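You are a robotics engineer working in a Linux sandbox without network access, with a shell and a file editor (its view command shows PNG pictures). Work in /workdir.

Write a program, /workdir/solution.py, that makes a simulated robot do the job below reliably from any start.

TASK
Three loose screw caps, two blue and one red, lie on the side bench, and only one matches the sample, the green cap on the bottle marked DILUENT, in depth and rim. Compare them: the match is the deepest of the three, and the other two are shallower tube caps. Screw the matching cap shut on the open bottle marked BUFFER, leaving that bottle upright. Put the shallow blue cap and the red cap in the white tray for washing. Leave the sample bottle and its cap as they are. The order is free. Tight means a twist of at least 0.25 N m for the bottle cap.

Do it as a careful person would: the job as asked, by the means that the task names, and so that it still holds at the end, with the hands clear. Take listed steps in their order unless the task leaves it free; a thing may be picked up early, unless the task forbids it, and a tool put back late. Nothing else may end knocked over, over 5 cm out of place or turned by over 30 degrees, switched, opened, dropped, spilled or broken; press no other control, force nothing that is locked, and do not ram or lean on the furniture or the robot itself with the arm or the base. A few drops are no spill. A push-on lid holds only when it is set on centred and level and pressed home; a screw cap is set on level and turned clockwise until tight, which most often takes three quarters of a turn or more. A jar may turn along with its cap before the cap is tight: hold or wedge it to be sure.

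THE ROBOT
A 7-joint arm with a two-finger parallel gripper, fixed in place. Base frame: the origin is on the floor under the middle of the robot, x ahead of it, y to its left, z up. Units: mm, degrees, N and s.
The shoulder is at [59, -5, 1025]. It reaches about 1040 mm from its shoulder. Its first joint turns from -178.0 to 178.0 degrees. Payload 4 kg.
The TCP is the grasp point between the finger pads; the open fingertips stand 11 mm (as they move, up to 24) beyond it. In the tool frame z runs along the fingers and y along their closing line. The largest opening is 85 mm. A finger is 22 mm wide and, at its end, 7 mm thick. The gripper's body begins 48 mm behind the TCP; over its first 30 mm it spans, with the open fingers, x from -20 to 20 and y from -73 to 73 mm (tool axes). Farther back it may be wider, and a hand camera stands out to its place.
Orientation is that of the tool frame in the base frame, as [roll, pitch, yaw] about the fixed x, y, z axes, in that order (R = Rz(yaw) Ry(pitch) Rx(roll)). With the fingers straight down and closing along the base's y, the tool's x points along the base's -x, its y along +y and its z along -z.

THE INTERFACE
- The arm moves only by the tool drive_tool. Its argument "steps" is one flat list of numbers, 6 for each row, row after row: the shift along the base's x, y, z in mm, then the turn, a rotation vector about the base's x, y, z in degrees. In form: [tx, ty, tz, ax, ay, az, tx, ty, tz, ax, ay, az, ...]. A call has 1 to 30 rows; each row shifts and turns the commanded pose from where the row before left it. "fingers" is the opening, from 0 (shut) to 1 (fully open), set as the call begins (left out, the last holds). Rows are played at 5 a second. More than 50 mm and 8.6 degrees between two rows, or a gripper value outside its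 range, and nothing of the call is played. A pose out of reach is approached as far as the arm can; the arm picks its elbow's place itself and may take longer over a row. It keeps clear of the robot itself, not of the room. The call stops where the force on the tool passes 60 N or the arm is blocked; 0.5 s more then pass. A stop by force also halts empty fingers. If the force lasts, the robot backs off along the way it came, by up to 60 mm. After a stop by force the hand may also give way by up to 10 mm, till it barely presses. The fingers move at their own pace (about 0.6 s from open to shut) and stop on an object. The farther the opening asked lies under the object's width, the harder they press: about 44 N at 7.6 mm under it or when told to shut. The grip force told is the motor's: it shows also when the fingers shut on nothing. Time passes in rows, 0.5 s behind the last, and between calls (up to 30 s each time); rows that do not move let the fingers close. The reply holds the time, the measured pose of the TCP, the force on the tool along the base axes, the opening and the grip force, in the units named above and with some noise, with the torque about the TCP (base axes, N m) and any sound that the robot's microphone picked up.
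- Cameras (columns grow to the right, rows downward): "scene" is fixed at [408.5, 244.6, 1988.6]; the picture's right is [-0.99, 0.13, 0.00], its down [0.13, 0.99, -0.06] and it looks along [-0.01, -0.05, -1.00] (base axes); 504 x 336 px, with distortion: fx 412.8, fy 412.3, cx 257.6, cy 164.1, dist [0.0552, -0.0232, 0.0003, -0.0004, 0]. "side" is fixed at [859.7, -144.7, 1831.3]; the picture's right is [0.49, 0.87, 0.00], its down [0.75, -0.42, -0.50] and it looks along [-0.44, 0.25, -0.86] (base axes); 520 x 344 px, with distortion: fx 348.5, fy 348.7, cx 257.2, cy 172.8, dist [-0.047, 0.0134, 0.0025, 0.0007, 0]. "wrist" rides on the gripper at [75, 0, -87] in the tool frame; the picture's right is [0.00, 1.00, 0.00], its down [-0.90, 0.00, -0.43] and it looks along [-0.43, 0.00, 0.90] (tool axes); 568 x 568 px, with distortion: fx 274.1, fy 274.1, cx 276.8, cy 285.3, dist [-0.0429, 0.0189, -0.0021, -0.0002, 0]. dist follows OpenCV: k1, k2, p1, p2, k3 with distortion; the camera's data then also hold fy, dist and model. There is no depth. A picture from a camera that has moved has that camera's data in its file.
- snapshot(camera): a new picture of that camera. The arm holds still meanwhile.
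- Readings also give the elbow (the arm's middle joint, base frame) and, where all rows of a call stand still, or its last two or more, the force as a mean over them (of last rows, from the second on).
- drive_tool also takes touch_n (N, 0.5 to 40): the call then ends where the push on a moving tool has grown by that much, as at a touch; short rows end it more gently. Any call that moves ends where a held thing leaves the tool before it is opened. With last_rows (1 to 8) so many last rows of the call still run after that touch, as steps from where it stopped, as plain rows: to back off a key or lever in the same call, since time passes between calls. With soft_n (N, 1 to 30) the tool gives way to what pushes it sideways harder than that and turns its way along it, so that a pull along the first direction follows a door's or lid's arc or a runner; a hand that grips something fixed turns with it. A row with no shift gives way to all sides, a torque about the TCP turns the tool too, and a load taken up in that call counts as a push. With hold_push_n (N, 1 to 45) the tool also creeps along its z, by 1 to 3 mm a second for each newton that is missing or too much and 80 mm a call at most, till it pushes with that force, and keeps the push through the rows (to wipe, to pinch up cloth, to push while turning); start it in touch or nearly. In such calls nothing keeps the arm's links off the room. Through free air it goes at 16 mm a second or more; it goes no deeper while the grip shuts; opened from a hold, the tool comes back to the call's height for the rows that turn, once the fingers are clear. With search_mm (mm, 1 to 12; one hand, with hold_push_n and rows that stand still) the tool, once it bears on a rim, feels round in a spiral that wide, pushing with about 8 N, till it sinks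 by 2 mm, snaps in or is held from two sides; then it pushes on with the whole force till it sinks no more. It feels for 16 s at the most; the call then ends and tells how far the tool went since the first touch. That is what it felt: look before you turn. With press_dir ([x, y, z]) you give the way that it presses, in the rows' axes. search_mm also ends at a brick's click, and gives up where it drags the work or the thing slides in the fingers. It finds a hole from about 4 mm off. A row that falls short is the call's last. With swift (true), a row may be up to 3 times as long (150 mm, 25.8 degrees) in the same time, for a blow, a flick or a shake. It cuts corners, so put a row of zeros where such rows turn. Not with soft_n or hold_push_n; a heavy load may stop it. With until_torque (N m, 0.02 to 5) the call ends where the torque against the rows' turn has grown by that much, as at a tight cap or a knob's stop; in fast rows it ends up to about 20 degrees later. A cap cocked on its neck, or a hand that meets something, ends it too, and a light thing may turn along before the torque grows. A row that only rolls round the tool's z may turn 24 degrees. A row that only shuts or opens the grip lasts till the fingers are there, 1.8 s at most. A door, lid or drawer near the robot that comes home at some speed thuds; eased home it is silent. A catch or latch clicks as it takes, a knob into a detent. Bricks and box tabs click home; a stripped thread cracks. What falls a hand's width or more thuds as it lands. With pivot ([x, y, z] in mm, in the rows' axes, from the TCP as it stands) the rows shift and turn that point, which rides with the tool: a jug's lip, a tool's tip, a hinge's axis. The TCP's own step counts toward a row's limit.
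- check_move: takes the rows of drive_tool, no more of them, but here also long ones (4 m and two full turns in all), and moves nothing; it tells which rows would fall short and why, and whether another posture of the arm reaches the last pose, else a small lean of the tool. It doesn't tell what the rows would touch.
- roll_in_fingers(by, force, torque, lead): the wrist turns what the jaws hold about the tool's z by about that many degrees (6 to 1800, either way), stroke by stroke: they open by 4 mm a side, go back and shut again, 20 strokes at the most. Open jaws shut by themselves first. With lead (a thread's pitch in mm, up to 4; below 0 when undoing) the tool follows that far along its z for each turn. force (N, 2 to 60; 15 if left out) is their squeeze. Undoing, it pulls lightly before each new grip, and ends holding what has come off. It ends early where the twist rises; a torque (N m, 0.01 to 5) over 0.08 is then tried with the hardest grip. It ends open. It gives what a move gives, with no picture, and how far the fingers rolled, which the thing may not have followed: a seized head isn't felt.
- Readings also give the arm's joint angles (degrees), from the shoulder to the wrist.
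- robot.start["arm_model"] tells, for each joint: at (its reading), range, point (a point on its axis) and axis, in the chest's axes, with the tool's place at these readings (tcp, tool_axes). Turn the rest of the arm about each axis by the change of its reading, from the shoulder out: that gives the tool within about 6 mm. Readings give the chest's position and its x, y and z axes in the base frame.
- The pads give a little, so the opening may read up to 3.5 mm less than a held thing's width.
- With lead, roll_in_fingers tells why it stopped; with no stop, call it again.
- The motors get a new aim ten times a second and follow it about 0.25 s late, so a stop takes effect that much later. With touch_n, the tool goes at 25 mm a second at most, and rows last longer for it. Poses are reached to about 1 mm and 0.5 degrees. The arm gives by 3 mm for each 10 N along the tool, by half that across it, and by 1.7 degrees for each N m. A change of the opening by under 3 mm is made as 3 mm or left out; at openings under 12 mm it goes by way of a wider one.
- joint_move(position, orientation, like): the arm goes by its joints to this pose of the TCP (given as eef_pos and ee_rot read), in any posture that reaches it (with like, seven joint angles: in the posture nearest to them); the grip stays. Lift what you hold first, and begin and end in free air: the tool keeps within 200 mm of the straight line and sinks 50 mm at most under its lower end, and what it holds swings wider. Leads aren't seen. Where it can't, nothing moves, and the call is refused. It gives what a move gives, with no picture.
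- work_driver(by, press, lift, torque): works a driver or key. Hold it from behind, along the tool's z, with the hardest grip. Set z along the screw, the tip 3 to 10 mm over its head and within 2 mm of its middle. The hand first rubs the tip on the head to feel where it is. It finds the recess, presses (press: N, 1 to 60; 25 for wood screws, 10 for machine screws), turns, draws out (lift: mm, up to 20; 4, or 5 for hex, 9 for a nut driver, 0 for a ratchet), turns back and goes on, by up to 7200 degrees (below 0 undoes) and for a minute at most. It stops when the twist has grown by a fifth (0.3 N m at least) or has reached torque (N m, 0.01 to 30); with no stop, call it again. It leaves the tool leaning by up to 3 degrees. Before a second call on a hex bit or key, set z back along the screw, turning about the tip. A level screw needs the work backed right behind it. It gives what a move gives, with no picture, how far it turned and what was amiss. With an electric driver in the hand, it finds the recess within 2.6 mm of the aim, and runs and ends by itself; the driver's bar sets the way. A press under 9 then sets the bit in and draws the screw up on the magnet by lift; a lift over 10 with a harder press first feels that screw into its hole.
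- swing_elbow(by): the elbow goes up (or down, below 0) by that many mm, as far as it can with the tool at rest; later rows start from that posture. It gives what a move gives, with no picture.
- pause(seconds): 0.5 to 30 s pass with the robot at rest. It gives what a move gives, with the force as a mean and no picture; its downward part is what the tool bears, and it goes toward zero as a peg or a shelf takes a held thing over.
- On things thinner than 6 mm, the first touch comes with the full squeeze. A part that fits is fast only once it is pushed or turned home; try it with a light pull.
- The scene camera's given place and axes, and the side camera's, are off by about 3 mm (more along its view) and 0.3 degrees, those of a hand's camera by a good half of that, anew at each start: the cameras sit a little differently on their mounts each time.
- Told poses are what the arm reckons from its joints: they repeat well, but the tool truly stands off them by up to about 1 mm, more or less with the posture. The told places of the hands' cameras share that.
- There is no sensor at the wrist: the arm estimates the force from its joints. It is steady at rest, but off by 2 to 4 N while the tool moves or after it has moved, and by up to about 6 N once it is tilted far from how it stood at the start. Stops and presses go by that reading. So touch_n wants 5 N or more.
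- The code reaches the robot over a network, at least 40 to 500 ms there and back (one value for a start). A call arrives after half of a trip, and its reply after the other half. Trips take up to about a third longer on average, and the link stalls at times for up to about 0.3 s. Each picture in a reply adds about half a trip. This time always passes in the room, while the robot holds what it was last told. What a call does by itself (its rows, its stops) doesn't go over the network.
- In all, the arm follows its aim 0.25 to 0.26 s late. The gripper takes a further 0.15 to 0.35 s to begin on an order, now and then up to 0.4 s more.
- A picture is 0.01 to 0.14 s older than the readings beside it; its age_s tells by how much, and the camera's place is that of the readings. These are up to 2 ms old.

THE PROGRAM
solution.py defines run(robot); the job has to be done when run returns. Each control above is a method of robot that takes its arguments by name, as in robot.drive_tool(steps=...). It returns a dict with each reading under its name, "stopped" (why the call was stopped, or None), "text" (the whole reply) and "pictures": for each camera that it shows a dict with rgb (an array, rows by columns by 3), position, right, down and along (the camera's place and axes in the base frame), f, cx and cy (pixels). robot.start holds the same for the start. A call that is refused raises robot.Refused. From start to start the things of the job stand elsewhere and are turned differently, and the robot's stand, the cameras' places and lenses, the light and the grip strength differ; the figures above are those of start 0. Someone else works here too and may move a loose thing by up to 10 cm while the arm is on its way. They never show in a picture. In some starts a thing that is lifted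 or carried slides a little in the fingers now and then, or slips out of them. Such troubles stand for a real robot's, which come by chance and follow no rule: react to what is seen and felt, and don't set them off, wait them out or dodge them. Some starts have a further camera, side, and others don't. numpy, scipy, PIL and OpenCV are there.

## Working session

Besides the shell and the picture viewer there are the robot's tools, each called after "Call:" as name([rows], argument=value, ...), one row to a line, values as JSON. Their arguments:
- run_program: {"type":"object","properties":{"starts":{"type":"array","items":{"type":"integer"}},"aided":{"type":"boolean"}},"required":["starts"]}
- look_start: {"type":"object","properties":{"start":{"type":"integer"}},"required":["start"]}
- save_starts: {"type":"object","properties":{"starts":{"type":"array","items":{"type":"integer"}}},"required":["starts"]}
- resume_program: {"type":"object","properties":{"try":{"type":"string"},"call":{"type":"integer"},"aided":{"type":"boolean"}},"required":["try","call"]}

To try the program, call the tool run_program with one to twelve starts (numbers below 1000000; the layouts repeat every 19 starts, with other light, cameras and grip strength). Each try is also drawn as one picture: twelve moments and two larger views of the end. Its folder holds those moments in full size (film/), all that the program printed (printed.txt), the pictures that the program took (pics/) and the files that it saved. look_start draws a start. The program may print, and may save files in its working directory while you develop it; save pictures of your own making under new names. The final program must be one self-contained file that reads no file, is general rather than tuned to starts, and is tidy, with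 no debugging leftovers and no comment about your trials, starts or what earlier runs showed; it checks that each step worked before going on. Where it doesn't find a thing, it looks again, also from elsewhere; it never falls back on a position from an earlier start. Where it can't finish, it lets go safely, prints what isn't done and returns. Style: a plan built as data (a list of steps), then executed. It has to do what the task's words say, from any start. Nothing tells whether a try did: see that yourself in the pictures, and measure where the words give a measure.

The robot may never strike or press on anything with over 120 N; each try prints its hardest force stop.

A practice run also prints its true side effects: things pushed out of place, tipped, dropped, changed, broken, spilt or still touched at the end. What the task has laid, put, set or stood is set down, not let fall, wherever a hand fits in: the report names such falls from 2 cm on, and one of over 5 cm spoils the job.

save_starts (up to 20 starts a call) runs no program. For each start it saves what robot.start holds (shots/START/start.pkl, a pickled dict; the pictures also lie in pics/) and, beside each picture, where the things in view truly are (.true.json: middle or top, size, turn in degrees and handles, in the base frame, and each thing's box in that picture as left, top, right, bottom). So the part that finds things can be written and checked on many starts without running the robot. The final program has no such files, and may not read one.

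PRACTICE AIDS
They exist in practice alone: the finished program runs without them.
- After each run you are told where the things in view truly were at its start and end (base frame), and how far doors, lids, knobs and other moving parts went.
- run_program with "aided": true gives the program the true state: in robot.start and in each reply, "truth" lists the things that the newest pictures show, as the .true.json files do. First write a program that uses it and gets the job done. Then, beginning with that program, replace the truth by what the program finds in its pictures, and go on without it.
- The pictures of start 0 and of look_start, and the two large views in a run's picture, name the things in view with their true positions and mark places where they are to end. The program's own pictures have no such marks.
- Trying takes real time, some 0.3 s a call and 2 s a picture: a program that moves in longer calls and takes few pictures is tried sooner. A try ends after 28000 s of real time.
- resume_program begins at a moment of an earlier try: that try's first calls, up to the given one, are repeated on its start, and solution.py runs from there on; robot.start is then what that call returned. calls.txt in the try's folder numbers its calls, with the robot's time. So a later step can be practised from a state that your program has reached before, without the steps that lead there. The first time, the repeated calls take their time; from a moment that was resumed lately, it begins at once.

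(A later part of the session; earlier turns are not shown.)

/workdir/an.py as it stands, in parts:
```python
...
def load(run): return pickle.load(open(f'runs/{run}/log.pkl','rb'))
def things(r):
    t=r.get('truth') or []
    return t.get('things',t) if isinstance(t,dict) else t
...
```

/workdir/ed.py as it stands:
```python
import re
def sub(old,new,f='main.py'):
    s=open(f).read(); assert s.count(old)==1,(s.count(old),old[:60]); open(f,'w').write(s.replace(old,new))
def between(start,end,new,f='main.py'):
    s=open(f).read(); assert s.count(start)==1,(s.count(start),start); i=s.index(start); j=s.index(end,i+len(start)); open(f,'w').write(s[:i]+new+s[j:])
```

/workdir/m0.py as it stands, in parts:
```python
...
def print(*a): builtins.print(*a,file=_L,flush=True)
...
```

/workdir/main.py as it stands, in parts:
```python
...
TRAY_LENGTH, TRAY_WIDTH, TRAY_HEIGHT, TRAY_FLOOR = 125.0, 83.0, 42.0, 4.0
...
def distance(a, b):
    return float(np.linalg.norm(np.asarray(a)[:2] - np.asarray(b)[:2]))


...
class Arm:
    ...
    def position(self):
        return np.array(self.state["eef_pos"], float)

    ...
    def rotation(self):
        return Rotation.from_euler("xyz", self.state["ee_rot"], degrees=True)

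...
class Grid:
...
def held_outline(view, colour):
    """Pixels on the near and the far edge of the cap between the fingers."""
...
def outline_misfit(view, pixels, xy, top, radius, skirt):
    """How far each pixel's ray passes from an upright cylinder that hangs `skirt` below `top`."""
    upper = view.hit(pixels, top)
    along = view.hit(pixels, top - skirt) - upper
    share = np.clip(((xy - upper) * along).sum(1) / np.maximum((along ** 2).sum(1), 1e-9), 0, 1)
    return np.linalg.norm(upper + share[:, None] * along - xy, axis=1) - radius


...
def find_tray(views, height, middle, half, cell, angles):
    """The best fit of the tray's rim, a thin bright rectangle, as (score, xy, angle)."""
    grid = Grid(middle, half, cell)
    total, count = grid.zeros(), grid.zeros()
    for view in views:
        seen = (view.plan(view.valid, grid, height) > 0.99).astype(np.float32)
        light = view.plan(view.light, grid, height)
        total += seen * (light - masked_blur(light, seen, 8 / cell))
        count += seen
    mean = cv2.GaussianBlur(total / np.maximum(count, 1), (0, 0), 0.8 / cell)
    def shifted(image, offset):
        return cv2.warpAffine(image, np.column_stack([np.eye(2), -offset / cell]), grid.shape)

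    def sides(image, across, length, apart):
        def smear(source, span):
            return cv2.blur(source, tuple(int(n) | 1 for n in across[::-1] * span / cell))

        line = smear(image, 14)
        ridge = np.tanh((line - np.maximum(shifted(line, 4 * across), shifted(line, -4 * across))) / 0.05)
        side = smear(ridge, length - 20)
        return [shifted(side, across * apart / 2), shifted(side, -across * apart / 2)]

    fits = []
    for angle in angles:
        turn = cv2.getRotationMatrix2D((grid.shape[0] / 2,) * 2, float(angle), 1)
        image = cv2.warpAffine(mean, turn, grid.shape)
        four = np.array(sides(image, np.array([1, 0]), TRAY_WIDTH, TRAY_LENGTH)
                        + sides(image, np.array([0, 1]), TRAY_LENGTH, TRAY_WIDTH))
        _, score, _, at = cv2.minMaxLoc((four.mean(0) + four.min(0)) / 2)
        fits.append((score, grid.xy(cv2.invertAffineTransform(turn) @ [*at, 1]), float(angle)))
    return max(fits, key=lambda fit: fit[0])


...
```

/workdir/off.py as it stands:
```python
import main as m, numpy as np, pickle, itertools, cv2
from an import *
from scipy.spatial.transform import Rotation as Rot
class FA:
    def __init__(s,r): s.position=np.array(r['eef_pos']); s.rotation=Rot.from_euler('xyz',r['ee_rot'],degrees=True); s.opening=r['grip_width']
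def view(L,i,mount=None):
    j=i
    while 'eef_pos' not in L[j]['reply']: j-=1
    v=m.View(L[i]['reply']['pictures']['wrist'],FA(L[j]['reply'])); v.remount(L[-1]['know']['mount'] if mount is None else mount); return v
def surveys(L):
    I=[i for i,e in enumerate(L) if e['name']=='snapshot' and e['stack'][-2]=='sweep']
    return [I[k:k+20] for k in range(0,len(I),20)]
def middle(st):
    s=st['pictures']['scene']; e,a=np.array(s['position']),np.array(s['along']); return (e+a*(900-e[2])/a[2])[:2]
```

Call:
run_program(starts=[6,29,31,32,34,37], aided=true)

```text
start 6: the program ran to its end; ended at 523 s after 260 calls; force stops 0; side effects: none; picture: runs/025_start6/film.png
truly, at the start (base frame, mm): buffer bottle middle [591.0, 508.0, 966.0], turned -147.0 degrees; tall tube cap middle [665.0, 113.0, 906.0], turned -135.0 degrees; reagent reservoir middle [347.0, 527.0, 921.0], turned -150.0 degrees; tall tube cap middle [665.0, 226.0, 906.0], turned -135.0 degrees; diluent bottle middle [963.0, 246.0, 966.0], turned 16.0 degrees; bottle cap middle [551.0, 255.0, 908.0], turned -135.0 degrees; stirrer plate heat dial middle [621.0, 360.0, 950.0], turned to 270.0 degrees (shut 270.0, open 0.0); stirrer plate stir dial middle [685.0, 296.0, 950.0], turned to 0.0 degrees (shut 0.0, open 180.0)
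truly, at the end (base frame, mm): buffer bottle middle [591.0, 507.0, 966.0], turned 126.0 degrees; tall tube cap middle [369.0, 538.0, 910.0], turned -115.0 degrees; reagent reservoir middle [347.0, 527.0, 921.0], turned -150.0 degrees; tall tube cap middle [327.0, 514.0, 910.0], turned -176.0 degrees; diluent bottle middle [963.0, 246.0, 966.0], turned 16.0 degrees
truly, parts that move: stirrer plate heat dial turns from 270 (shut) to 0 (open) degrees: 270 at the start, 270 to 270 on the way, 270 at the end; stirrer plate stir dial turns from 0 (shut) to 180 (open) degrees: 0 at the start, 0 to 0 on the way, 0 at the end; bench cleaner bottle trigger turns from 0 (shut) to 20 (open) degrees: -0 at the start, -0 to -0 on the way, -0 at the end; lab balance tare button slides from 0 (shut) to 2 (open) mm: -0 at the start, -0 to -0 on the way, -0 at the end
The cap took a twist of about 0.33 N m.
Done.

start 29: the program ran to its end; ended at 347 s after 220 calls; force stops 0; side effects: none; picture: runs/025_start29/film.png
truly, at the start (base frame, mm): buffer bottle middle [353.0, 400.0, 966.0], turned 82.0 degrees; tall tube cap middle [453.0, 43.0, 906.0], turned -135.0 degrees; reagent reservoir middle [145.0, 340.0, 921.0], turned 54.0 degrees; tall tube cap middle [453.0, 156.0, 906.0], turned -135.0 degrees; diluent bottle middle [639.0, 38.0, 966.0], turned -68.0 degrees; stirrer plate heat dial middle [409.0, 289.0, 950.0], turned to 270.0 degrees (shut 270.0, open 0.0); bottle cap middle [339.0, 184.0, 908.0], turned -135.0 degrees; stirrer plate stir dial middle [473.0, 225.0, 950.0], turned to 0.0 degrees (shut 0.0, open 180.0); tall tube middle [286.0, 477.0, 959.0], turned -135.0 degrees; tall tube stand middle [247.0, 516.0, 925.0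], turned -135.0 degrees; stirrer plate middle [541.0, 357.0, 950.0], turned -45.0 degrees; tall tube middle [208.0, 555.0, 959.0], turned -135.0 degrees; conical flask middle [396.0, 580.0, 972.0], turned -45.0 degrees; sponge middle [14.0, 509.0, 916.0]; bottle cap middle [639.0, 38.0, 1028.0], turned -68.0 degrees
truly, at the end (base frame, mm): buffer bottle middle [353.0, 394.0, 966.0], turned -3.0 degrees; tall tube cap middle [130.0, 320.0, 910.0], turned -78.0 degrees; reagent reservoir middle [145.0, 340.0, 921.0], turned 54.0 degrees; tall tube cap middle [159.0, 359.0, 910.0], turned -123.0 degrees; diluent bottle middle [639.0, 38.0, 966.0], turned -68.0 degrees; bottle cap middle [639.0, 38.0, 1028.0], turned -68.0 degrees; lab balance tare button middle [821.0, -84.0, 961.0], slid to -0.0 (shut 0.0, open 2.0); lab balance side door middle [935.0, -29.0, 1092.0], slid to 0.0 (shut 0.0, open 108.0); balance pan middle [864.0, 44.0, 993.0], turned -45.0 degrees; rack record card middle [778.0, -283.0, 900.0], turned -43.0 degrees
truly, parts that move: stirrer plate heat dial turns from 270 (shut) to 0 (open) degrees: 270 at the start, 270 to 270 on the way, 270 at the end; stirrer plate stir dial turns from 0 (shut) to 180 (open) degrees: 0 at the start, 0 to 0 on the way, 0 at the end; lab balance tare button slides from 0 (shut) to 2 (open) mm: -0 at the start, -0 to -0 on the way, -0 at the end; lab balance side door slides from 0 (shut) to 108 (open) mm: 0 at the start, 0 to 0 on the way, 0 at the end; bench cleaner bottle trigger turns from 0 (shut) to 20 (open) degrees: -0 at the start, -0 to -0 on the way, -0 at the end
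The cap took a twist of about 0.29 N m.
Done.

start 31: the program ran to its end; ended at 412 s after 211 calls; force stops 0; side effects: none; picture: runs/025_start31/film.png
truly, at the start (base frame, mm): buffer bottle middle [350.0, 275.0, 966.0], turned 174.0 degrees; tall tube cap middle [559.0, 78.0, 906.0], turned -135.0 degrees; reagent reservoir middle [231.0, 408.0, 921.0], turned -89.0 degrees; tall tube cap middle [559.0, 191.0, 906.0], turned -135.0 degrees; diluent bottle middle [807.0, 344.0, 966.0], turned -143.0 degrees; bottle cap middle [445.0, 219.0, 908.0], turned -135.0 degrees; stirrer plate stir dial middle [579.0, 261.0, 950.0], turned to 0.0 degrees (shut 0.0, open 180.0); stirrer plate heat dial middle [515.0, 324.0, 950.0], turned to 270.0 degrees (shut 270.0, open 0.0)
truly, at the end (base frame, mm): buffer bottle middle [347.0, 275.0, 966.0], turned 89.0 degrees; tall tube cap middle [234.0, 384.0, 910.0], turned -54.0 degrees; reagent reservoir middle [231.0, 408.0, 921.0], turned -89.0 degrees; tall tube cap middle [234.0, 432.0, 910.0], turned -126.0 degrees; diluent bottle middle [807.0, 344.0, 966.0], turned -143.0 degrees; lab balance tare button middle [927.0, -48.0, 961.0], slid to -0.0 (shut 0.0, open 2.0); stirrer plate stir dial middle [579.0, 261.0, 950.0], turned to 0.0 degrees (shut 0.0, open 180.0)
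truly, parts that move: stirrer plate stir dial turns from 0 (shut) to 180 (open) degrees: 0 at the start, 0 to 0 on the way, 0 at the end; stirrer plate heat dial turns from 270 (shut) to 0 (open) degrees: 270 at the start, 270 to 270 on the way, 270 at the end; bench cleaner bottle trigger turns from 0 (shut) to 20 (open) degrees: -0 at the start, -0 to -0 on the way, -0 at the end; lab balance tare button slides from 0 (shut) to 2 (open) mm: -0 at the start, -0 to -0 on the way, -0 at the end
The cap took a twist of about 0.35 N m.
Done.

start 32: the program ran to its end; ended at 1465 s after 1043 calls; force stops 0; side effects: tall/cap on the floor; picture: runs/025_start32/film.png
truly, at the start (base frame, mm): buffer bottle middle [476.0, 393.0, 966.0], turned -22.0 degrees; tall tube cap middle [594.0, 43.0, 906.0], turned -135.0 degrees; reagent reservoir middle [358.0, 323.0, 921.0], turned 133.0 degrees; tall tube cap middle [594.0, 156.0, 906.0], turned -135.0 degrees; diluent bottle middle [891.0, 200.0, 966.0], turned 73.0 degrees; bottle cap middle [481.0, 184.0, 908.0], turned -135.0 degrees; stirrer plate heat dial middle [550.0, 289.0, 950.0], turned to 270.0 degrees (shut 270.0, open 0.0); stirrer plate stir dial middle [614.0, 225.0, 950.0], turned to 0.0 degrees (shut 0.0, open 180.0)
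truly, at the end (base frame, mm): buffer bottle middle [478.0, 392.0, 966.0], turned -107.0 degrees; tall tube cap middle [715.0, 541.0, 6.0], turned -156.0 degrees; reagent reservoir middle [358.0, 323.0, 921.0], turned 133.0 degrees; tall tube cap middle [597.0, 150.0, 906.0], turned -148.0 degrees; diluent bottle middle [891.0, 200.0, 966.0], turned 73.0 degrees
truly, parts that move: stirrer plate heat dial turns from 270 (shut) to 0 (open) degrees: 270 at the start, 270 to 270 on the way, 270 at the end; stirrer plate stir dial turns from 0 (shut) to 180 (open) degrees: 0 at the start, 0 to 0 on the way, 0 at the end; bench cleaner bottle trigger turns from 0 (shut) to 20 (open) degrees: -0 at the start, -0 to -0 on the way, -0 at the end; lab balance tare button slides from 0 (shut) to 2 (open) mm: -0 at the start, -0 to -0 on the way, -0 at the end
Trying to put the red cap in the tray: the tray is not where it was.
Trying to put the red cap in the tray: the tray is not where it was.
Trying to put the red cap in the tray: the tray is not where it was.
Trying to put the red cap in the tray: the tray is not where it was.
Trying to put the shallow blue cap in the tray: the tray is not where it was.
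Trying to put the shallow blue cap in the tray: the tray is not where it was.
Trying to look over the bench: a move was stopped.
Trying to put the shallow blue cap in the tray: a blue cap was not found.
Trying to put the shallow blue cap in the tray: a blue cap was not found.
The cap took a twist of about 0.37 N m.
Trying to put the red cap in the tray: the tray is not where it was.
Trying to put the red cap in the tray: the tray is not where it was.
Trying to put the red cap in the tray: the tray is not where it was.
Trying to put the red cap in the tray: the tray is not where it was.
Trying to put the shallow blue cap in the tray: a blue cap was not found.
Trying to put the shallow blue cap in the tray: a blue cap was not found.
Trying to put the shallow blue cap in the tray: a blue cap was not found.
Trying to put the shallow blue cap in the tray: a blue cap was not found.
Trying to look over the bench: a blue cap is no longer where it was seen.
Not done: put the red cap in the tray; put the shallow blue cap in the tray.

start 34: the program ran to its end; ended at 1183 s after 786 calls; force stops 0; side effects: none; picture: runs/025_start34/film.png
truly, at the start (base frame, mm): buffer bottle middle [529.0, 356.0, 966.0], turned 105.0 degrees; tall tube cap middle [594.0, -28.0, 906.0], turned -135.0 degrees; reagent reservoir middle [372.0, 294.0, 921.0], turned 120.0 degrees; tall tube cap middle [594.0, 85.0, 906.0], turned -135.0 degrees; diluent bottle middle [693.0, -97.0, 966.0], turned 31.0 degrees; sponge middle [155.0, 438.0, 916.0]; tall tube middle [350.0, 484.0, 959.0], turned -135.0 degrees; tall tube middle [428.0, 407.0, 959.0], turned -135.0 degrees; tall tube stand middle [389.0, 446.0, 925.0], turned -135.0 degrees; bench cleaner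 bottle middle [233.0, 615.0, 1012.0], turned -65.0 degrees; stirrer plate heat dial middle [550.0, 218.0, 950.0], turned to 270.0 degrees (shut 270.0, open 0.0); bottle cap middle [481.0, 113.0, 908.0], turned -135.0 degrees; conical flask middle [537.0, 509.0, 972.0], turned -45.0 degrees; bench cloth middle [7.0, 612.0, 901.0], its own corners [[3.0, 756.0, 901.0], [-133.0, 613.0, 901.0], [10.0, 475.0, 901.0], [146.0, 618.0, 901.0]], 100% lying open
truly, at the end (base frame, mm): buffer bottle middle [531.0, 354.0, 966.0], turned 20.0 degrees; tall tube cap middle [386.0, 271.0, 910.0], turned -163.0 degrees; reagent reservoir middle [372.0, 294.0, 921.0], turned 120.0 degrees; tall tube cap middle [595.0, 96.0, 906.0], turned -111.0 degrees; diluent bottle middle [693.0, -97.0, 966.0], turned 31.0 degrees; bottle cap middle [693.0, -97.0, 1028.0], turned 31.0 degrees
truly, parts that move: stirrer plate heat dial turns from 270 (shut) to 0 (open) degrees: 270 at the start, 270 to 270 on the way, 270 at the end; stirrer plate stir dial turns from 0 (shut) to 180 (open) degrees: 0 at the start, 0 to 0 on the way, 0 at the end; bench cleaner bottle trigger turns from 0 (shut) to 20 (open) degrees: -0 at the start, -0 to -0 on the way, -0 at the end; lab balance tare button slides from 0 (shut) to 2 (open) mm: -0 at the start, -0 to -0 on the way, -0 at the end
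Trying to put the red cap in the tray: the tray is not where it was.
Trying to put the red cap in the tray: the tray is not where it was.
Trying to put the red cap in the tray: the tray is not where it was.
Trying to put the red cap in the tray: the tray is not where it was.
Trying to put the shallow blue cap in the tray: the tray is not where it was.
Trying to put the shallow blue cap in the tray: the tray is not where it was.
Trying to look over the bench: a move was stopped.
The cap took a twist of about 0.43 N m.
Trying to put the red cap in the tray: the tray is not where it was.
Trying to put the red cap in the tray: the tray is not where it was.
Trying to put the red cap in the tray: the tray is not where it was.
Trying to put the red cap in the tray: the tray is not where it was.
Not done: put the red cap in the tray.

start 37: the program ran to its end; ended at 408 s after 260 calls; force stops 0; side effects: none; picture: runs/025_start37/film.png
truly, at the start (base frame, mm): buffer bottle middle [418.0, 436.0, 966.0], turned -36.0 degrees; tall tube cap middle [629.0, 149.0, 906.0], turned -135.0 degrees; reagent reservoir middle [262.0, 470.0, 921.0], turned 111.0 degrees; tall tube cap middle [629.0, 262.0, 906.0], turned -135.0 degrees; diluent bottle middle [825.0, 165.0, 966.0], turned -62.0 degrees; sponge middle [191.0, 615.0, 916.0]
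truly, at the end (base frame, mm): buffer bottle middle [424.0, 433.0, 966.0], turned -121.0 degrees; tall tube cap middle [255.0, 491.0, 910.0], turned -41.0 degrees; reagent reservoir middle [262.0, 470.0, 921.0], turned 111.0 degrees; tall tube cap middle [276.0, 438.0, 910.0], turned 85.0 degrees; diluent bottle middle [825.0, 165.0, 966.0], turned -62.0 degrees; bottle cap middle [825.0, 165.0, 1028.0], turned -62.0 degrees
truly, parts that move: stirrer plate stir dial turns from 0 (shut) to 180 (open) degrees: 0 at the start, 0 to 0 on the way, 0 at the end; stirrer plate heat dial turns from 270 (shut) to 0 (open) degrees: 270 at the start, 270 to 270 on the way, 270 at the end; bench cleaner bottle trigger turns from 0 (shut) to 20 (open) degrees: -0 at the start, -0 to -0 on the way, -0 at the end; lab balance tare button slides from 0 (shut) to 2 (open) mm: -0 at the start, -0 to -0 on the way, -0 at the end
Trying to put the red cap in the tray: the tray is not where it was.
The cap took a twist of about 0.27 N m.
Done.
```

```bash
cd /workdir && cat > t16.py <<'E'
from off import *
import sys
ims=[]
for run in ['025_start32','025_start34','025_start37','025_start31','025_start29']:
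    st,L=load(run)
    I=[i for i,e in enumerate(L) if e['name']=='snapshot' and 'put_in_tray' in e['stack'] and 'pick_up' not in e['stack']]
    for n,i in enumerate(I[:7]):
        k=L[i]['know']; v=view(L,i,k['mount']); T=[t for t in things(L[i]['reply']) if t['name']=='reagent reservoir'][0]
        r=m.find_tray([v],k['bench']+42,k['tray'][0],100,1.0,k['tray'][1]+np.arange(-6,6.1))
        print(run,i,'known',np.round(k['tray'][0]),k['tray'][1],'true',T['centre'][:2],T['yaw']%180,'got',round(r[0],2),r[1].round(),r[2],'w',L[i-1]['reply']['grip_width'])
        if n in(0,) or (run[-2:]=='34' and n==6):
            im=cv2.cvtColor((v.rgb*(0.5+0.5*v.valid[...,None])).astype(np.uint8),cv2.COLOR_RGB2BGR); ims.append(im[60:440,70:490])
    print([ (i,e['stack'][-4:],e['reply']['stopped']) for i,e in enumerate(L) if e['reply'].get('stopped') and 'sweep' in e['stack']])
cv2.imwrite('v/a.png',np.vstack([np.hstack(ims[:3]),np.hstack(ims[3:6])]))
E
python t16.py
```

```text
025_start32 67 known [358. 321.] 133.5 true [358.0, 323.0] 133.0 got 0.2 [357. 322.] 133.5 w 35.9
025_start32 114 known [358. 322.] 133.5 true [358.0, 323.0] 133.0 got 0.19 [341. 339.] 131.5 w 35.7
025_start32 158 known [357. 322.] 134.0 true [358.0, 323.0] 133.0 got 0.2 [358. 321.] 134.0 w 34.0
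025_start32 203 known [358. 322.] 133.5 true [358.0, 323.0] 133.0 got 0.23 [358. 323.] 134.5 w 34.0
025_start32 271 known [359. 322.] 133.5 true [358.0, 323.0] 133.0 got 0.21 [359. 322.] 135.5 w 36.3
025_start32 317 known [358. 321.] 133.0 true [358.0, 323.0] 133.0 got 0.19 [358. 322.] 134.0 w 35.9
025_start32 615 known [357. 322.] 133.5 true [358.0, 323.0] 133.0 got 0.22 [358. 321.] 133.5 w 35.9
[(353, ['survey', 'sweep', 'go', 'drive'], 'stopped in row 5: the held thing left the tool; the commanded pose is now the measured one')]
025_start34 68 known [373. 293.] 120.5 true [372.0, 294.0] 120.0 got 0.2 [373. 292.] 120.5 w 36.0
025_start34 112 known [373. 292.] 119.5 true [372.0, 294.0] 120.0 got 0.2 [373. 292.] 120.5 w 36.0
025_start34 155 known [372. 293.] 120.5 true [372.0, 294.0] 120.0 got 0.17 [353. 281.] 117.5 w 34.8
025_start34 199 known [373. 293.] 120.0 true [372.0, 294.0] 120.0 got 0.18 [393. 304.] 122.0 w 33.9
025_start34 262 known [373. 293.] 120.0 true [372.0, 294.0] 120.0 got 0.16 [394. 304.] 121.0 w 36.0
025_start34 306 known [373. 292.] 119.5 true [372.0, 294.0] 120.0 got 0.15 [395. 304.] 121.5 w 34.8
025_start34 416 known [373. 292.] 119.5 true [372.0, 294.0] 120.0 got 0.67 [373. 292.] 119.5 w 35.7
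[]
025_start37 68 known [263. 468.] 111.0 true [262.0, 470.0] 111.0 got 0.45 [265. 469.] 112.0 w 36.1
025_start37 114 known [263. 468.] 111.0 true [262.0, 470.0] 111.0 got 0.85 [263. 468.] 111.0 w 35.6
025_start37 123 known [263. 468.] 111.0 true [262.0, 470.0] 111.0 got 0.99 [263. 468.] 111.0 w 42.3
025_start37 137 known [263. 468.] 111.0 true [262.0, 470.0] 111.0 got 0.56 [264. 468.] 112.0 w 35.6
025_start37 146 known [264. 468.] 112.0 true [262.0, 470.0] 111.0 got 0.45 [264. 468.] 110.0 w 42.8
[]
025_start31 68 known [233. 409.] 90.0 true [231.0, 408.0] 91.0 got 0.71 [234. 409.] 90.0 w 36.3
025_start31 77 known [234. 409.] 90.0 true [231.0, 408.0] 91.0 got 0.66 [233. 409.] 90.0 w 43.2
025_start31 91 known [234. 409.] 90.0 true [231.0, 408.0] 91.0 got 0.72 [234. 409.] 90.0 w 36.3
025_start31 100 known [234. 409.] 90.0 true [231.0, 408.0] 91.0 got 0.81 [233. 408.] 91.0 w 43.2
[]
025_start29 68 known [145. 338.] 53.5 true [145.0, 340.0] 54.0 got 0.65 [144. 339.] 53.5 w 36.0
025_start29 79 known [144. 339.] 53.5 true [145.0, 340.0] 54.0 got 0.25 [145. 339.] 52.5 w 43.3
025_start29 94 known [144. 339.] 53.5 true [145.0, 340.0] 54.0 got 0.53 [145. 338.] 52.5 w 36.0
025_start29 103 known [145. 338.] 52.5 true [145.0, 340.0] 54.0 got 0.7 [145. 338.] 52.5 w 42.8
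[]
```

View /workdir/v/a.png

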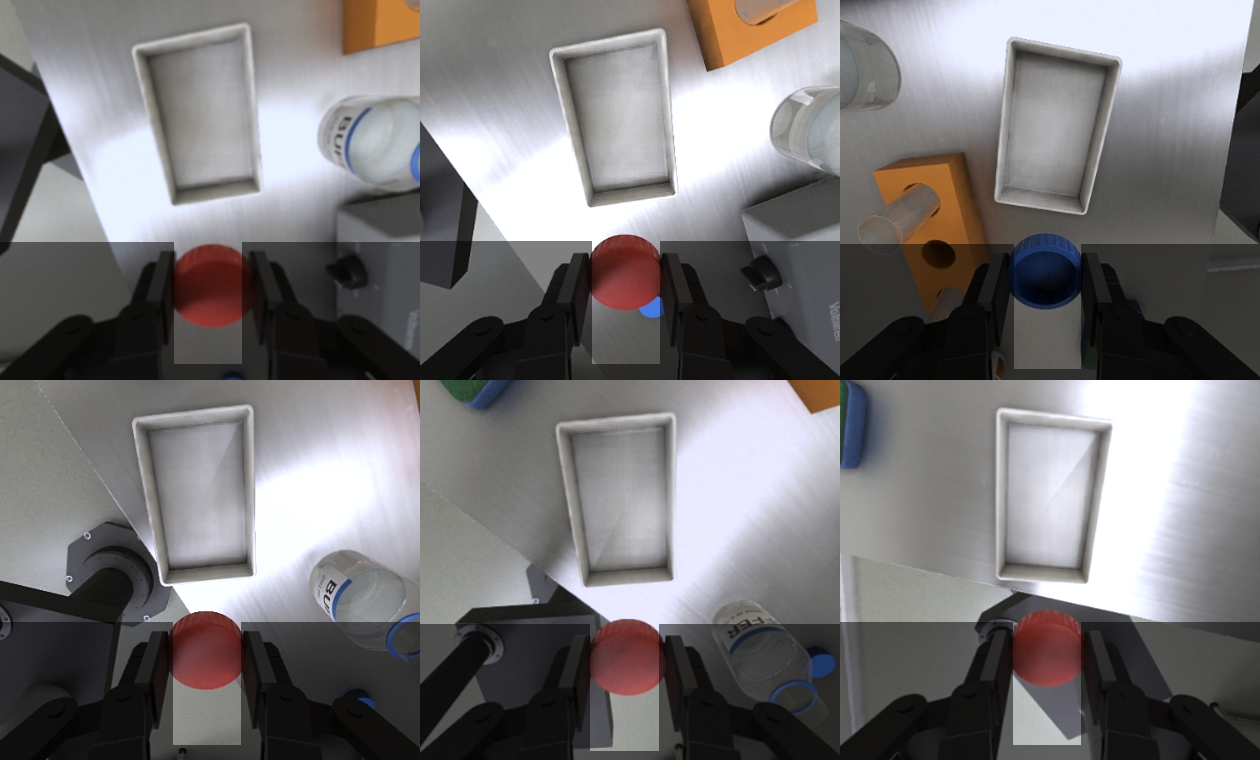

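```bash
cd /workdir && cat > t17.py <<'E'
from off import *
import sys
for run in sys.argv[1:]:
    st,L=load(run); prev=None
    for i,e in enumerate(L):
        r=e['reply']
        if r.get('stopped') and 'left' in r['stopped']: print(run,i,'LEFT',r['eef_pos'],r['time_s'],e['stack'][-4:])
        if e['name']!='snapshot': continue
        held=[n for n,c in e['know']['caps'].items() if c[4]=='hand']
        if not held: prev=None; continue
        j=i
        while 'eef_pos' not in L[j]['reply']: j-=1
        a=FA(L[j]['reply'])
        T=[t for t in things(r) if 'cap' in t['name']]
        if not T: continue
        t=min(T,key=lambda t:np.linalg.norm(a.position-t['centre']))
        d=a.rotation.inv().apply(t['centre']-a.position)
        if prev is None or np.linalg.norm(d-prev)>1.6: print(run,i,held,d.round(1),'tilt',t['tilt'],'w',a.opening,'t',L[j]['reply']['time_s'],L[j]['reply']['gripper_force'],e['stack'][-2]); prev=d
E
python t17.py 025_start32 025_start34 025_start37 025_start31 025_start29 024_start9 024_start1; python an.py 025_start34; echo;  python an.py 025_start34 338 346
```

```text
025_start32 67 ['red'] [ 0.2 -0.8  6.6] tilt 0 w 35.9 t 115.9 40.2 look_from_side
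025_start32 72 ['red'] [0.5 0.6 2.8] tilt 8 w 35.9 t 129.0 39.6 sweep
025_start32 101 ['red'] [-0.1  0.8 -1.4] tilt 24 w 35.7 t 161.2 40.0 sweep
025_start32 112 ['red'] [ 0.5  1.2 -4.1] tilt 24 w 35.7 t 172.4 38.6 sweep
025_start32 114 ['red'] [-0.  -0.5 -9.1] tilt 0 w 35.7 t 188.4 38.8 look_from_side
025_start32 117 ['red'] [ -0.8   2.  -31.2] tilt 32 w 34.9 t 195.2 24.4 sweep
025_start32 129 ['red'] [  0.2   3.3 -31.8] tilt 33 w 34.0 t 205.2 22.8 sweep
025_start32 172 ['red'] [  1.1   3.3 -33.1] tilt 58 w 34.0 t 269.1 22.0 sweep
025_start32 178 ['red'] [  0.    4.1 -31.8] tilt 50 w 34.0 t 275.5 22.6 sweep
025_start32 188 ['red'] [  0.8   2.7 -32.5] tilt 58 w 34.0 t 284.9 22.3 sweep
025_start32 193 ['red'] [ -0.6   3.7 -32.4] tilt 48 w 34.0 t 293.6 22.0 sweep
025_start32 271 ['shallow'] [ 0.2  0.2 19.5] tilt 0 w 36.3 t 418.9 41.9 look_from_side
025_start32 313 ['shallow'] [-0.5  0.8 22.6] tilt 21 w 35.9 t 469.3 41.8 sweep
025_start32 317 ['shallow'] [-0.8 -0.  17.9] tilt 2 w 35.9 t 483.2 41.6 look_from_side
025_start32 320 ['shallow'] [-0.2 -0.4 12.7] tilt 8 w 35.9 t 488.7 41.5 sweep
025_start32 340 ['shallow'] [-0.5 -0.   7.6] tilt 8 w 35.9 t 505.1 41.7 sweep
025_start32 353 LEFT [581.5, 112.3, 1234.5] 521.8 ['survey', 'sweep', 'go', 'drive']
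025_start32 498 ['matching'] [ 1.5 -0.2 16.9] tilt 0 w 34.4 t 735.7 41.6 look_from_side
025_start32 615 ['red'] [-0.7 -0.1 14.8] tilt 0 w 35.9 t 921.8 41.6 look_from_side
025_start32 629 ['red'] [0.2 0.1 9. ] tilt 16 w 35.9 t 941.2 41.8 sweep
025_start32 641 ['red'] [0.2 0.3 3.7] tilt 16 w 35.7 t 950.9 42.2 sweep
025_start32 643 ['red'] [ 0.3  0.6 -1.4] tilt 8 w 35.7 t 953.0 41.3 sweep
025_start32 649 ['red'] [-1.3  0.1 -1. ] tilt 24 w 35.7 t 960.0 41.4 sweep
025_start32 653 ['red'] [ 0.3  0.3 -1.2] tilt 24 w 35.7 t 963.6 41.8 sweep
025_start32 655 ['red'] [-0.3  0.2 -4.5] tilt 25 w 35.7 t 965.5 42.1 sweep
025_start32 657 ['red'] [-1.1  0.6 -8.9] tilt 25 w 35.7 t 967.3 42.0 sweep
025_start32 663 ['red'] [ -1.   -0.5 -14.4] tilt 8 w 35.3 t 992.2 40.7 sweep
025_start32 665 ['red'] [ -1.3   0.6 -29.7] tilt 18 w 34.4 t 994.5 27.0 sweep
025_start32 701 ['red'] [ -1.2   2.7 -29.8] tilt 41 w 34.0 t 1029.2 27.8 sweep
025_start32 703 ['red'] [ -0.7   0.5 -28.4] tilt 33 w 34.0 t 1045.6 27.6 look_from_side
025_start32 721 ['red'] [ -0.2   2.  -29.3] tilt 49 w 34.0 t 1069.6 27.1 sweep
025_start32 739 ['red'] [ -1.6   1.  -29.7] tilt 41 w 34.0 t 1086.1 27.3 sweep
025_start32 766 ['red'] [ -1.6   1.3 -28. ] tilt 24 w 34.0 t 1127.7 27.8 sweep
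025_start32 788 ['red'] [ -1.3   2.1 -29.5] tilt 41 w 34.0 t 1148.9 27.2 sweep
025_start34 68 ['red'] [-0.6 -0.  19.9] tilt 1 w 36.0 t 122.9 22.1 look_from_side
025_start34 94 ['red'] [ 0.6 -0.  14.3] tilt 16 w 36.0 t 154.8 21.0 sweep
025_start34 102 ['red'] [-0.6 -0.2 10.4] tilt 23 w 36.0 t 165.0 20.2 sweep
025_start34 104 ['red'] [-0.6  0.1  5.6] tilt 23 w 36.0 t 166.9 20.8 sweep
025_start34 110 ['red'] [0.1 0.7 4. ] tilt 23 w 36.0 t 172.1 20.6 sweep
025_start34 115 ['red'] [-0.7  0.1 -1.4] tilt 8 w 35.7 t 194.0 20.2 sweep
025_start34 121 ['red'] [-0.6 -0.2 -5.5] tilt 16 w 35.7 t 200.0 19.5 sweep
025_start34 125 ['red'] [-0.7 -0.2 -8.7] tilt 16 w 35.7 t 203.1 19.9 sweep
025_start34 133 ['red'] [ -0.3  -0.3 -10.5] tilt 16 w 35.7 t 209.3 19.7 sweep
025_start34 143 ['red'] [ 0.4  0.  -8.8] tilt 23 w 35.7 t 222.4 19.8 sweep
025_start34 145 ['red'] [ -1.   -0.2 -11.2] tilt 24 w 34.8 t 225.0 18.9 sweep
025_start34 159 ['red'] [ -0.6  -0.5 -15.6] tilt 8 w 35.7 t 261.2 19.4 sweep
025_start34 165 ['red'] [ -0.2   0.4 -20.7] tilt 16 w 38.3 t 266.4 14.5 sweep
025_start34 169 ['red'] [ -0.4   1.1 -27.9] tilt 47 w 34.5 t 271.4 8.2 sweep
025_start34 208 ['red'] [  0.2  -0.6 -28. ] tilt 15 w 33.9 t 327.9 7.7 sweep
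025_start34 214 ['red'] [ -0.9   0.7 -28.2] tilt 23 w 33.9 t 334.4 8.0 sweep
025_start34 262 ['shallow'] [-0.  -0.3 14.9] tilt 1 w 36.0 t 415.8 20.5 look_from_side
025_start34 266 ['shallow'] [ 0.4 -0.   8.7] tilt 8 w 36.0 t 425.9 20.8 sweep
025_start34 268 ['shallow'] [0.9 0.1 5.5] tilt 16 w 36.0 t 428.2 20.0 sweep
025_start34 286 ['shallow'] [0.8 0.6 0. ] tilt 8 w 35.7 t 446.4 20.0 sweep
025_start34 292 ['shallow'] [ 0.1 -0.4 -4.4] tilt 16 w 35.7 t 453.0 19.0 sweep
025_start34 294 ['shallow'] [ 0.4 -0.5 -6.5] tilt 24 w 35.7 t 457.2 19.6 sweep
025_start34 300 ['shallow'] [  0.4  -0.2 -11.7] tilt 25 w 34.8 t 462.5 18.0 sweep
025_start34 306 ['shallow'] [ -0.1  -0.6 -13.9] tilt 1 w 34.8 t 479.2 18.0 look_from_side
025_start34 309 ['shallow'] [ -0.4   0.2 -22.8] tilt 8 w 36.0 t 485.4 10.7 sweep
025_start34 335 ['shallow'] [ -0.5   0.6 -26.7] tilt 29 w 34.5 t 509.0 8.6 sweep
025_start34 348 LEFT [589.8, 29.6, 1090.2] 530.6 ['look_from_side', 'travel', 'go', 'drive']
025_start34 416 ['shallow'] [ 0.2  0.3 19.5] tilt 180 w 35.7 t 645.7 21.6 look_from_side
025_start34 440 ['matching'] [ 0.1 -0.1 18.1] tilt 0 w 34.5 t 690.4 21.9 look_from_side
025_start34 555 ['red'] [-0.  -0.4 19.4] tilt 0 w 36.0 t 872.1 21.8 look_from_side
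025_start34 563 ['red'] [ 0.5  0.4 14.3] tilt 8 w 36.0 t 886.1 21.7 sweep
025_start34 567 ['red'] [ 0.   0.  12.5] tilt 8 w 36.0 t 889.1 21.8 sweep
025_start34 589 ['red'] [-0.3  0.2  8. ] tilt 25 w 36.0 t 910.2 21.7 sweep
025_start34 599 ['red'] [-0.3 -0.3  5.2] tilt 0 w 36.0 t 933.6 21.2 look_from_side
025_start34 602 ['red'] [ 0.1 -0.3  2.3] tilt 8 w 35.7 t 939.8 20.5 sweep
025_start34 612 ['red'] [-0.3 -0.5  0.3] tilt 16 w 35.7 t 948.4 21.0 sweep
025_start34 616 ['red'] [-0.5 -0.7 -2.7] tilt 16 w 35.7 t 951.3 20.8 sweep
025_start34 634 ['red'] [-0.7  0.2 -7.4] tilt 24 w 35.7 t 970.2 19.9 sweep
025_start34 646 ['red'] [ -0.4  -0.5 -10.9] tilt 8 w 34.8 t 1000.7 20.1 sweep
025_start34 659 ['red'] [ -0.1  -0.  -13.6] tilt 8 w 34.8 t 1016.6 19.1 sweep
025_start34 665 ['red'] [ -0.8   0.2 -17.2] tilt 16 w 36.0 t 1022.6 19.7 sweep
025_start34 678 ['red'] [ -0.9   0.1 -27.1] tilt 24 w 36.0 t 1037.7 8.1 sweep
025_start34 703 ['red'] [ -0.8   0.2 -25.4] tilt 7 w 35.1 t 1075.0 7.5 sweep
025_start34 705 ['red'] [ -1.8   0.2 -26.7] tilt 15 w 35.1 t 1076.6 7.6 sweep
025_start37 68 ['red'] [ 0.5 -0.4 18.9] tilt 1 w 36.1 t 116.7 44.8 look_from_side
025_start37 91 ['red'] [ 0.1 -0.3 16.7] tilt 16 w 35.6 t 144.7 44.9 sweep
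025_start37 97 ['red'] [ 0.6 -0.9 13.3] tilt 8 w 35.6 t 150.2 44.6 sweep
025_start37 101 ['red'] [ 0.6 -0.4  8.5] tilt 24 w 35.6 t 155.7 44.9 sweep
025_start37 110 ['red'] [-0.   0.4  4.3] tilt 25 w 35.6 t 165.6 45.0 sweep
025_start37 137 ['shallow'] [-0.7 -0.2 19.1] tilt 1 w 35.6 t 227.8 45.4 look_from_side
025_start37 160 ['matching'] [-0.4  0.2 15.6] tilt 1 w 34.5 t 268.9 44.4 look_from_side
025_start31 68 ['red'] [-1.6  0.3 19.8] tilt 0 w 36.3 t 149.6 42.9 look_from_side
025_start31 91 ['shallow'] [-1.8 -0.  19.6] tilt 1 w 36.3 t 200.3 42.9 look_from_side
025_start31 114 ['matching'] [-0.9 -0.1 18.1] tilt 1 w 34.0 t 247.5 43.0 look_from_side
025_start29 68 ['red'] [ 1.4  0.3 20.1] tilt 0 w 36.0 t 113.2 29.7 look_from_side
025_start29 94 ['shallow'] [ 0.2  0.9 20.4] tilt 0 w 36.0 t 161.8 28.7 look_from_side
025_start29 117 ['matching'] [ 0.8  0.  17.8] tilt 0 w 34.4 t 202.3 29.8 look_from_side
025_start29 121 ['matching'] [ 1.4 -0.6 16.3] tilt 1 w 34.4 t 210.2 29.9 look_from_side
024_start9 59 ['red'] [-0.8 -0.4 16.9] tilt 0 w 35.9 t 122.2 27.6 look_from_side
024_start9 83 ['shallow'] [-0.2 -0.2 12. ] tilt 1 w 35.9 t 174.6 27.6 look_from_side
024_start9 107 ['matching'] [-1.5  0.6 18.5] tilt 0 w 34.4 t 223.3 28.2 look_from_side
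024_start9 109 ['matching'] [-0.   0.2 17.8] tilt 0 w 34.0 t 229.7 27.2 look_from_side
024_start1 55 ['red'] [-0.8  0.1 16.1] tilt 0 w 36.0 t 94.1 19.6 look_from_side
024_start1 80 ['shallow'] [-0.   0.2 20. ] tilt 0 w 36.0 t 143.7 19.8 look_from_side
024_start1 106 ['matching'] [ 0.8  0.3 16. ] tilt 0 w 34.4 t 190.4 20.3 look_from_side
recover 0 54; put_in_tray 55 68; recover 69 110; put_in_tray 111 112; recover 113 153; put_in_tray 154 155; recover 156 197; put_in_tray 198 199; recover 200 240; put_back 241 248; put_in_tray 249 262; recover 263 304; put_in_tray 305 306; recover 307 402; put_in_tray 403 425; screw_on 426 460; tighten 461 500; recover 501 541; put_in_tray 542 555; recover 556 597; put_in_tray 598 599; recover 600 640; put_in_tray 641 642; recover 643 686; put_in_tray 687 688; recover 689 729; put_back 730 742; recover 743 785; 
338 recover>survey>sweep>go [431.2, 392.3, 1237.4] [179.7, -24.3, 46.6] F[-0.1, 0.5, -0.5] Mz0.03 w34.5 
339 recover>survey>sweep>look B[529.0, 356.0, 966.0] y105.0 t0 C[481.0, 113.0, 908.0] t0 rel 120.0
340 recover>survey>sweep>go [546.4, 234.0, 1235.4] [-179.6, -23.7, 25.5] F[0.6, 1.6, 0.5] Mz-0.11 w34.5 
341 recover>survey>sweep>look B[529.0, 356.0, 966.0] y105.0 t0 C[481.0, 113.0, 908.0] t0 rel 120.0
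342 recover>survey>sweep>go [598.4, 44.0, 1236.6] [179.7, -24.2, 5.0] F[-0.8, 1.9, 1.2] Mz-0.33 w34.5 
343 recover>survey>sweep>look B[529.0, 356.0, 966.0] y105.0 t0 C[481.0, 113.0, 908.0] t0 rel 120.0
344 recover>survey>sweep>go [578.1, -152.3, 1236.4] [-179.7, -23.9, -16.4] F[0.2, 2.3, 0.8] Mz-0.08 w34.5 
345 recover>survey>sweep>look B[529.0, 356.0, 966.0] y105.0 t0 C[481.0, 113.0, 908.0] t0 rel 120.0
346 recover>survey>sweep>go [489.6, -326.8, 1236.1] [-179.9, -23.9, -37.3] F[1.6, 1.4, -0.6] Mz-0.23 w34.5 
```

```bash
cd /workdir && cat > p3.py <<'E'
from ed import *
sub('''    """The best fit of the tray's rim, a thin bright rectangle, as (score, xy, angle)."""''',
'''    """The best fit of the tray's rim, a thin bright rectangle, as (score, xy, angle). In a single
    view the bench may outshine the rim, so there it is only compared with the inner walls."""''')
between('''        line = smear(image, 14)''','''    fits = []''','''        line = smear(image, 14)
        for outward in (across, -across):
            beside = shifted(line, -4 * outward)
            if len(views) > 1:
                beside = np.maximum(beside, shifted(line, 4 * outward))
            yield shifted(smear(np.tanh((line - beside) / 0.05), length - 20), outward * apart / 2)

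''')
sub('''        four = np.array(sides(image, np.array([1, 0]), TRAY_WIDTH, TRAY_LENGTH)
                        + sides(image, np.array([0, 1]), TRAY_LENGTH, TRAY_WIDTH))''',
'''        four = np.array([*sides(image, np.array([1, 0]), TRAY_WIDTH, TRAY_LENGTH),
                         *sides(image, np.array([0, 1]), TRAY_LENGTH, TRAY_WIDTH)])''')
E
python p3.py; cat > t16.py <<'E'
from off import *
import sys,glob
for run in sorted(glob.glob('runs/02[2-5]_*')):
    run=run[5:]; st,L=load(run); out=[]
    I=[i for i,e in enumerate(L) if e['name']=='snapshot' and 'put_in_tray' in e['stack'] and 'pick_up' not in e['stack']]
    for n,i in enumerate(I[:4]):
        k=L[i]['know']; v=view(L,i,k['mount']); T=[t for t in things(L[i]['reply']) if t['name']=='reagent reservoir'][0]
        r=m.find_tray([v],k['bench']+42,k['tray'][0],100,1.0,k['tray'][1]+np.arange(-6,6.1))
        f=m.find_tray([v],k['bench']+42,k['tray'][0],100,1.0,k['tray'][1]+40+np.arange(-6,6.1))
        out.append(f"{r[0]:.2f}/{f[0]:.2f} d{m.distance(r[1],T['centre']):.1f} a{(r[2]-T['yaw']+90)%180-90:.0f}")
    print(run,out)
E
python t16.py
```

```text
Traceback (most recent call last):
  File "/workdir/t16.py", line 4, in <module>
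    run=run[5:]; st,L=load(run); out=[]
                      ~~~~^^^^^
  File "/workdir/an.py", line 2, in load
    def load(run): return pickle.load(open(f'runs/{run}/log.pkl','rb'))
                                      ~~~~^^^^^^^^^^^^^^^^^^^^^^^^^^^^
FileNotFoundError: [Errno 2] No such file or directory: 'runs/022_start16/log.pkl'
```

```bash
cd /workdir && cat > t18.py <<'E'
from off import *
import sys,glob
from scipy.optimize import least_squares
for run in sorted(glob.glob('runs/02[3-5]_*')):
    run=run[5:]; st,L=load(run); out=[]
    for i,e in enumerate(L):
        if e['name']!='snapshot' or e['stack'][-2]!='look_from_side': continue
        k=e['know']; held=[n for n,c in k['caps'].items() if c[4]=='hand']
        if not held: continue
        v=view(L,i,k['mount']); n=held[0]; depth=16 if n=='matching' else 12; radius=17.25 if depth==16 else 18
        T=[t for t in things(e['reply']) if 'cap' in t['name']]
        t=min(T,key=lambda t:np.linalg.norm(v.position-t['centre'])); d=v.rotation.inv().apply(t['centre']-v.position)
        top=v.position[2]-k['grip']+depth-k['felt']; front=v.rotation.apply([1,0,0])[:2]
        px=m.held_outline(v,'red' if n=='red' else 'blue')
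        if len(px)<20: out.append(f'{n[0]} few {len(px)} true {k["grip"]-depth/2-d[2]:.1f}'); continue
        a,s=least_squares(lambda at:m.outline_misfit(v,px,v.position[:2]+at[0]*front,top+at[1],radius,depth),[0.,0.],loss='soft_l1',f_scale=.3,bounds=(-40,40)).x
        out.append(f'{n[0]} a{a:.1f}/{d[0]:.1f} s{s:.1f}/{k["grip"]-depth/2-d[2]:.1f}')
    print(run,' | '.join(out))
E
python t18.py
```

```text
023_start6 r a-0.2/-0.5 s0.1/0.1 | s a-0.1/-1.0 s-0.3/-0.4 | m a0.4/0.4 s-0.0/-0.0 | m a-0.4/-0.2 s-0.2/-0.2
023_start9 r a-0.1/-0.9 s0.9/0.1 | s a-0.5/-0.7 s8.9/7.9 | m a-0.8/-1.0 s4.8/4.6 | m a0.1/1.9 s9.5/9.2
024_start1 r a-1.2/-0.8 s3.7/3.6 | s a-0.2/-0.0 s0.6/-0.3 | m a-0.4/0.8 s1.4/1.5 | m a0.3/0.6 s2.0/1.8 | m a1.3/1.2 s2.4/2.6
024_start6 r a1.5/0.7 s-0.1/-0.2 | s a-0.1/-1.5 s1.2/0.9 | m a-0.4/-0.5 s-1.0/-0.2 | m a-0.8/0.2 s-1.4/-0.6 | m a-0.4/-0.6 s0.6/0.1
024_start9 r a-0.8/-0.8 s2.7/2.9 | s a-0.3/-0.2 s8.1/8.2 | m a-2.0/-1.5 s-0.9/-0.6 | m a-1.2/-0.0 s0.1/0.0 | m a-1.9/0.8 s-0.6/-0.6
025_start29 r a0.1/1.4 s0.1/-0.2 | s a0.0/0.2 s0.7/-0.2 | m a0.7/0.8 s-0.6/0.2 | m a-1.0/0.7 s-1.4/0.6 | m a1.4/1.4 s1.4/1.8
025_start31 r a-1.3/-1.6 s-1.1/-0.2 | s a-1.3/-1.8 s-0.4/0.5 | m a-1.9/-0.9 s-0.9/-0.4 | m a-1.7/-0.7 s-1.0/0.2 | m a-2.1/-1.1 s-0.6/0.5
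025_start32 r a0.5/0.2 s13.1/12.7 | r few 16 true 28.5 | r few 0 true 51.2 | r few 0 true 52.1 | s a0.5/0.2 s1.0/0.8 | s a0.4/-0.8 s4.0/2.4 | m a0.7/1.5 s0.0/1.1 | m a0.2/0.5 s0.4/0.9 | m a1.6/1.2 s1.0/0.7 | r a-0.7/-0.7 s5.0/4.7 | r few 13 true 28.8 | r few 0 true 48.0 | r few 0 true 47.9
025_start34 r a-1.4/-0.6 s0.1/-0.3 | r a-1.1/-0.5 s16.7/15.5 | r few 0 true 31.2 | r few 0 true 48.2 | s a-1.0/-0.0 s4.7/4.7 | s few 0 true 33.4 | s a0.6/0.2 s-0.2/0.1 | m a-0.8/0.1 s-0.7/0.0 | m a-0.8/0.2 s1.0/0.7 | m a-2.3/-1.0 s0.7/0.8 | r a-0.7/-0.0 s0.7/-0.1 | r a-1.1/-0.3 s14.2/14.1 | r few 12 true 27.0 | r few 0 true 46.1
025_start37 r a-0.2/0.5 s-0.1/0.6 | r a-0.2/-0.0 s14.3/14.8 | s a-1.6/-0.7 s0.4/0.5 | m a10.4/-0.4 s22.0/1.7 | m a-0.9/0.2 s1.4/2.1 | m a-0.7/-0.4 s1.8/1.3
025_start6 r a-1.3/-2.4 s1.0/1.4 | s a-0.1/-0.9 s-0.2/0.2 | m a-2.4/-1.8 s-0.4/0.3 | m a-1.0/-0.8 s-0.3/0.4 | m a-1.4/-0.5 s0.5/-0.3
```

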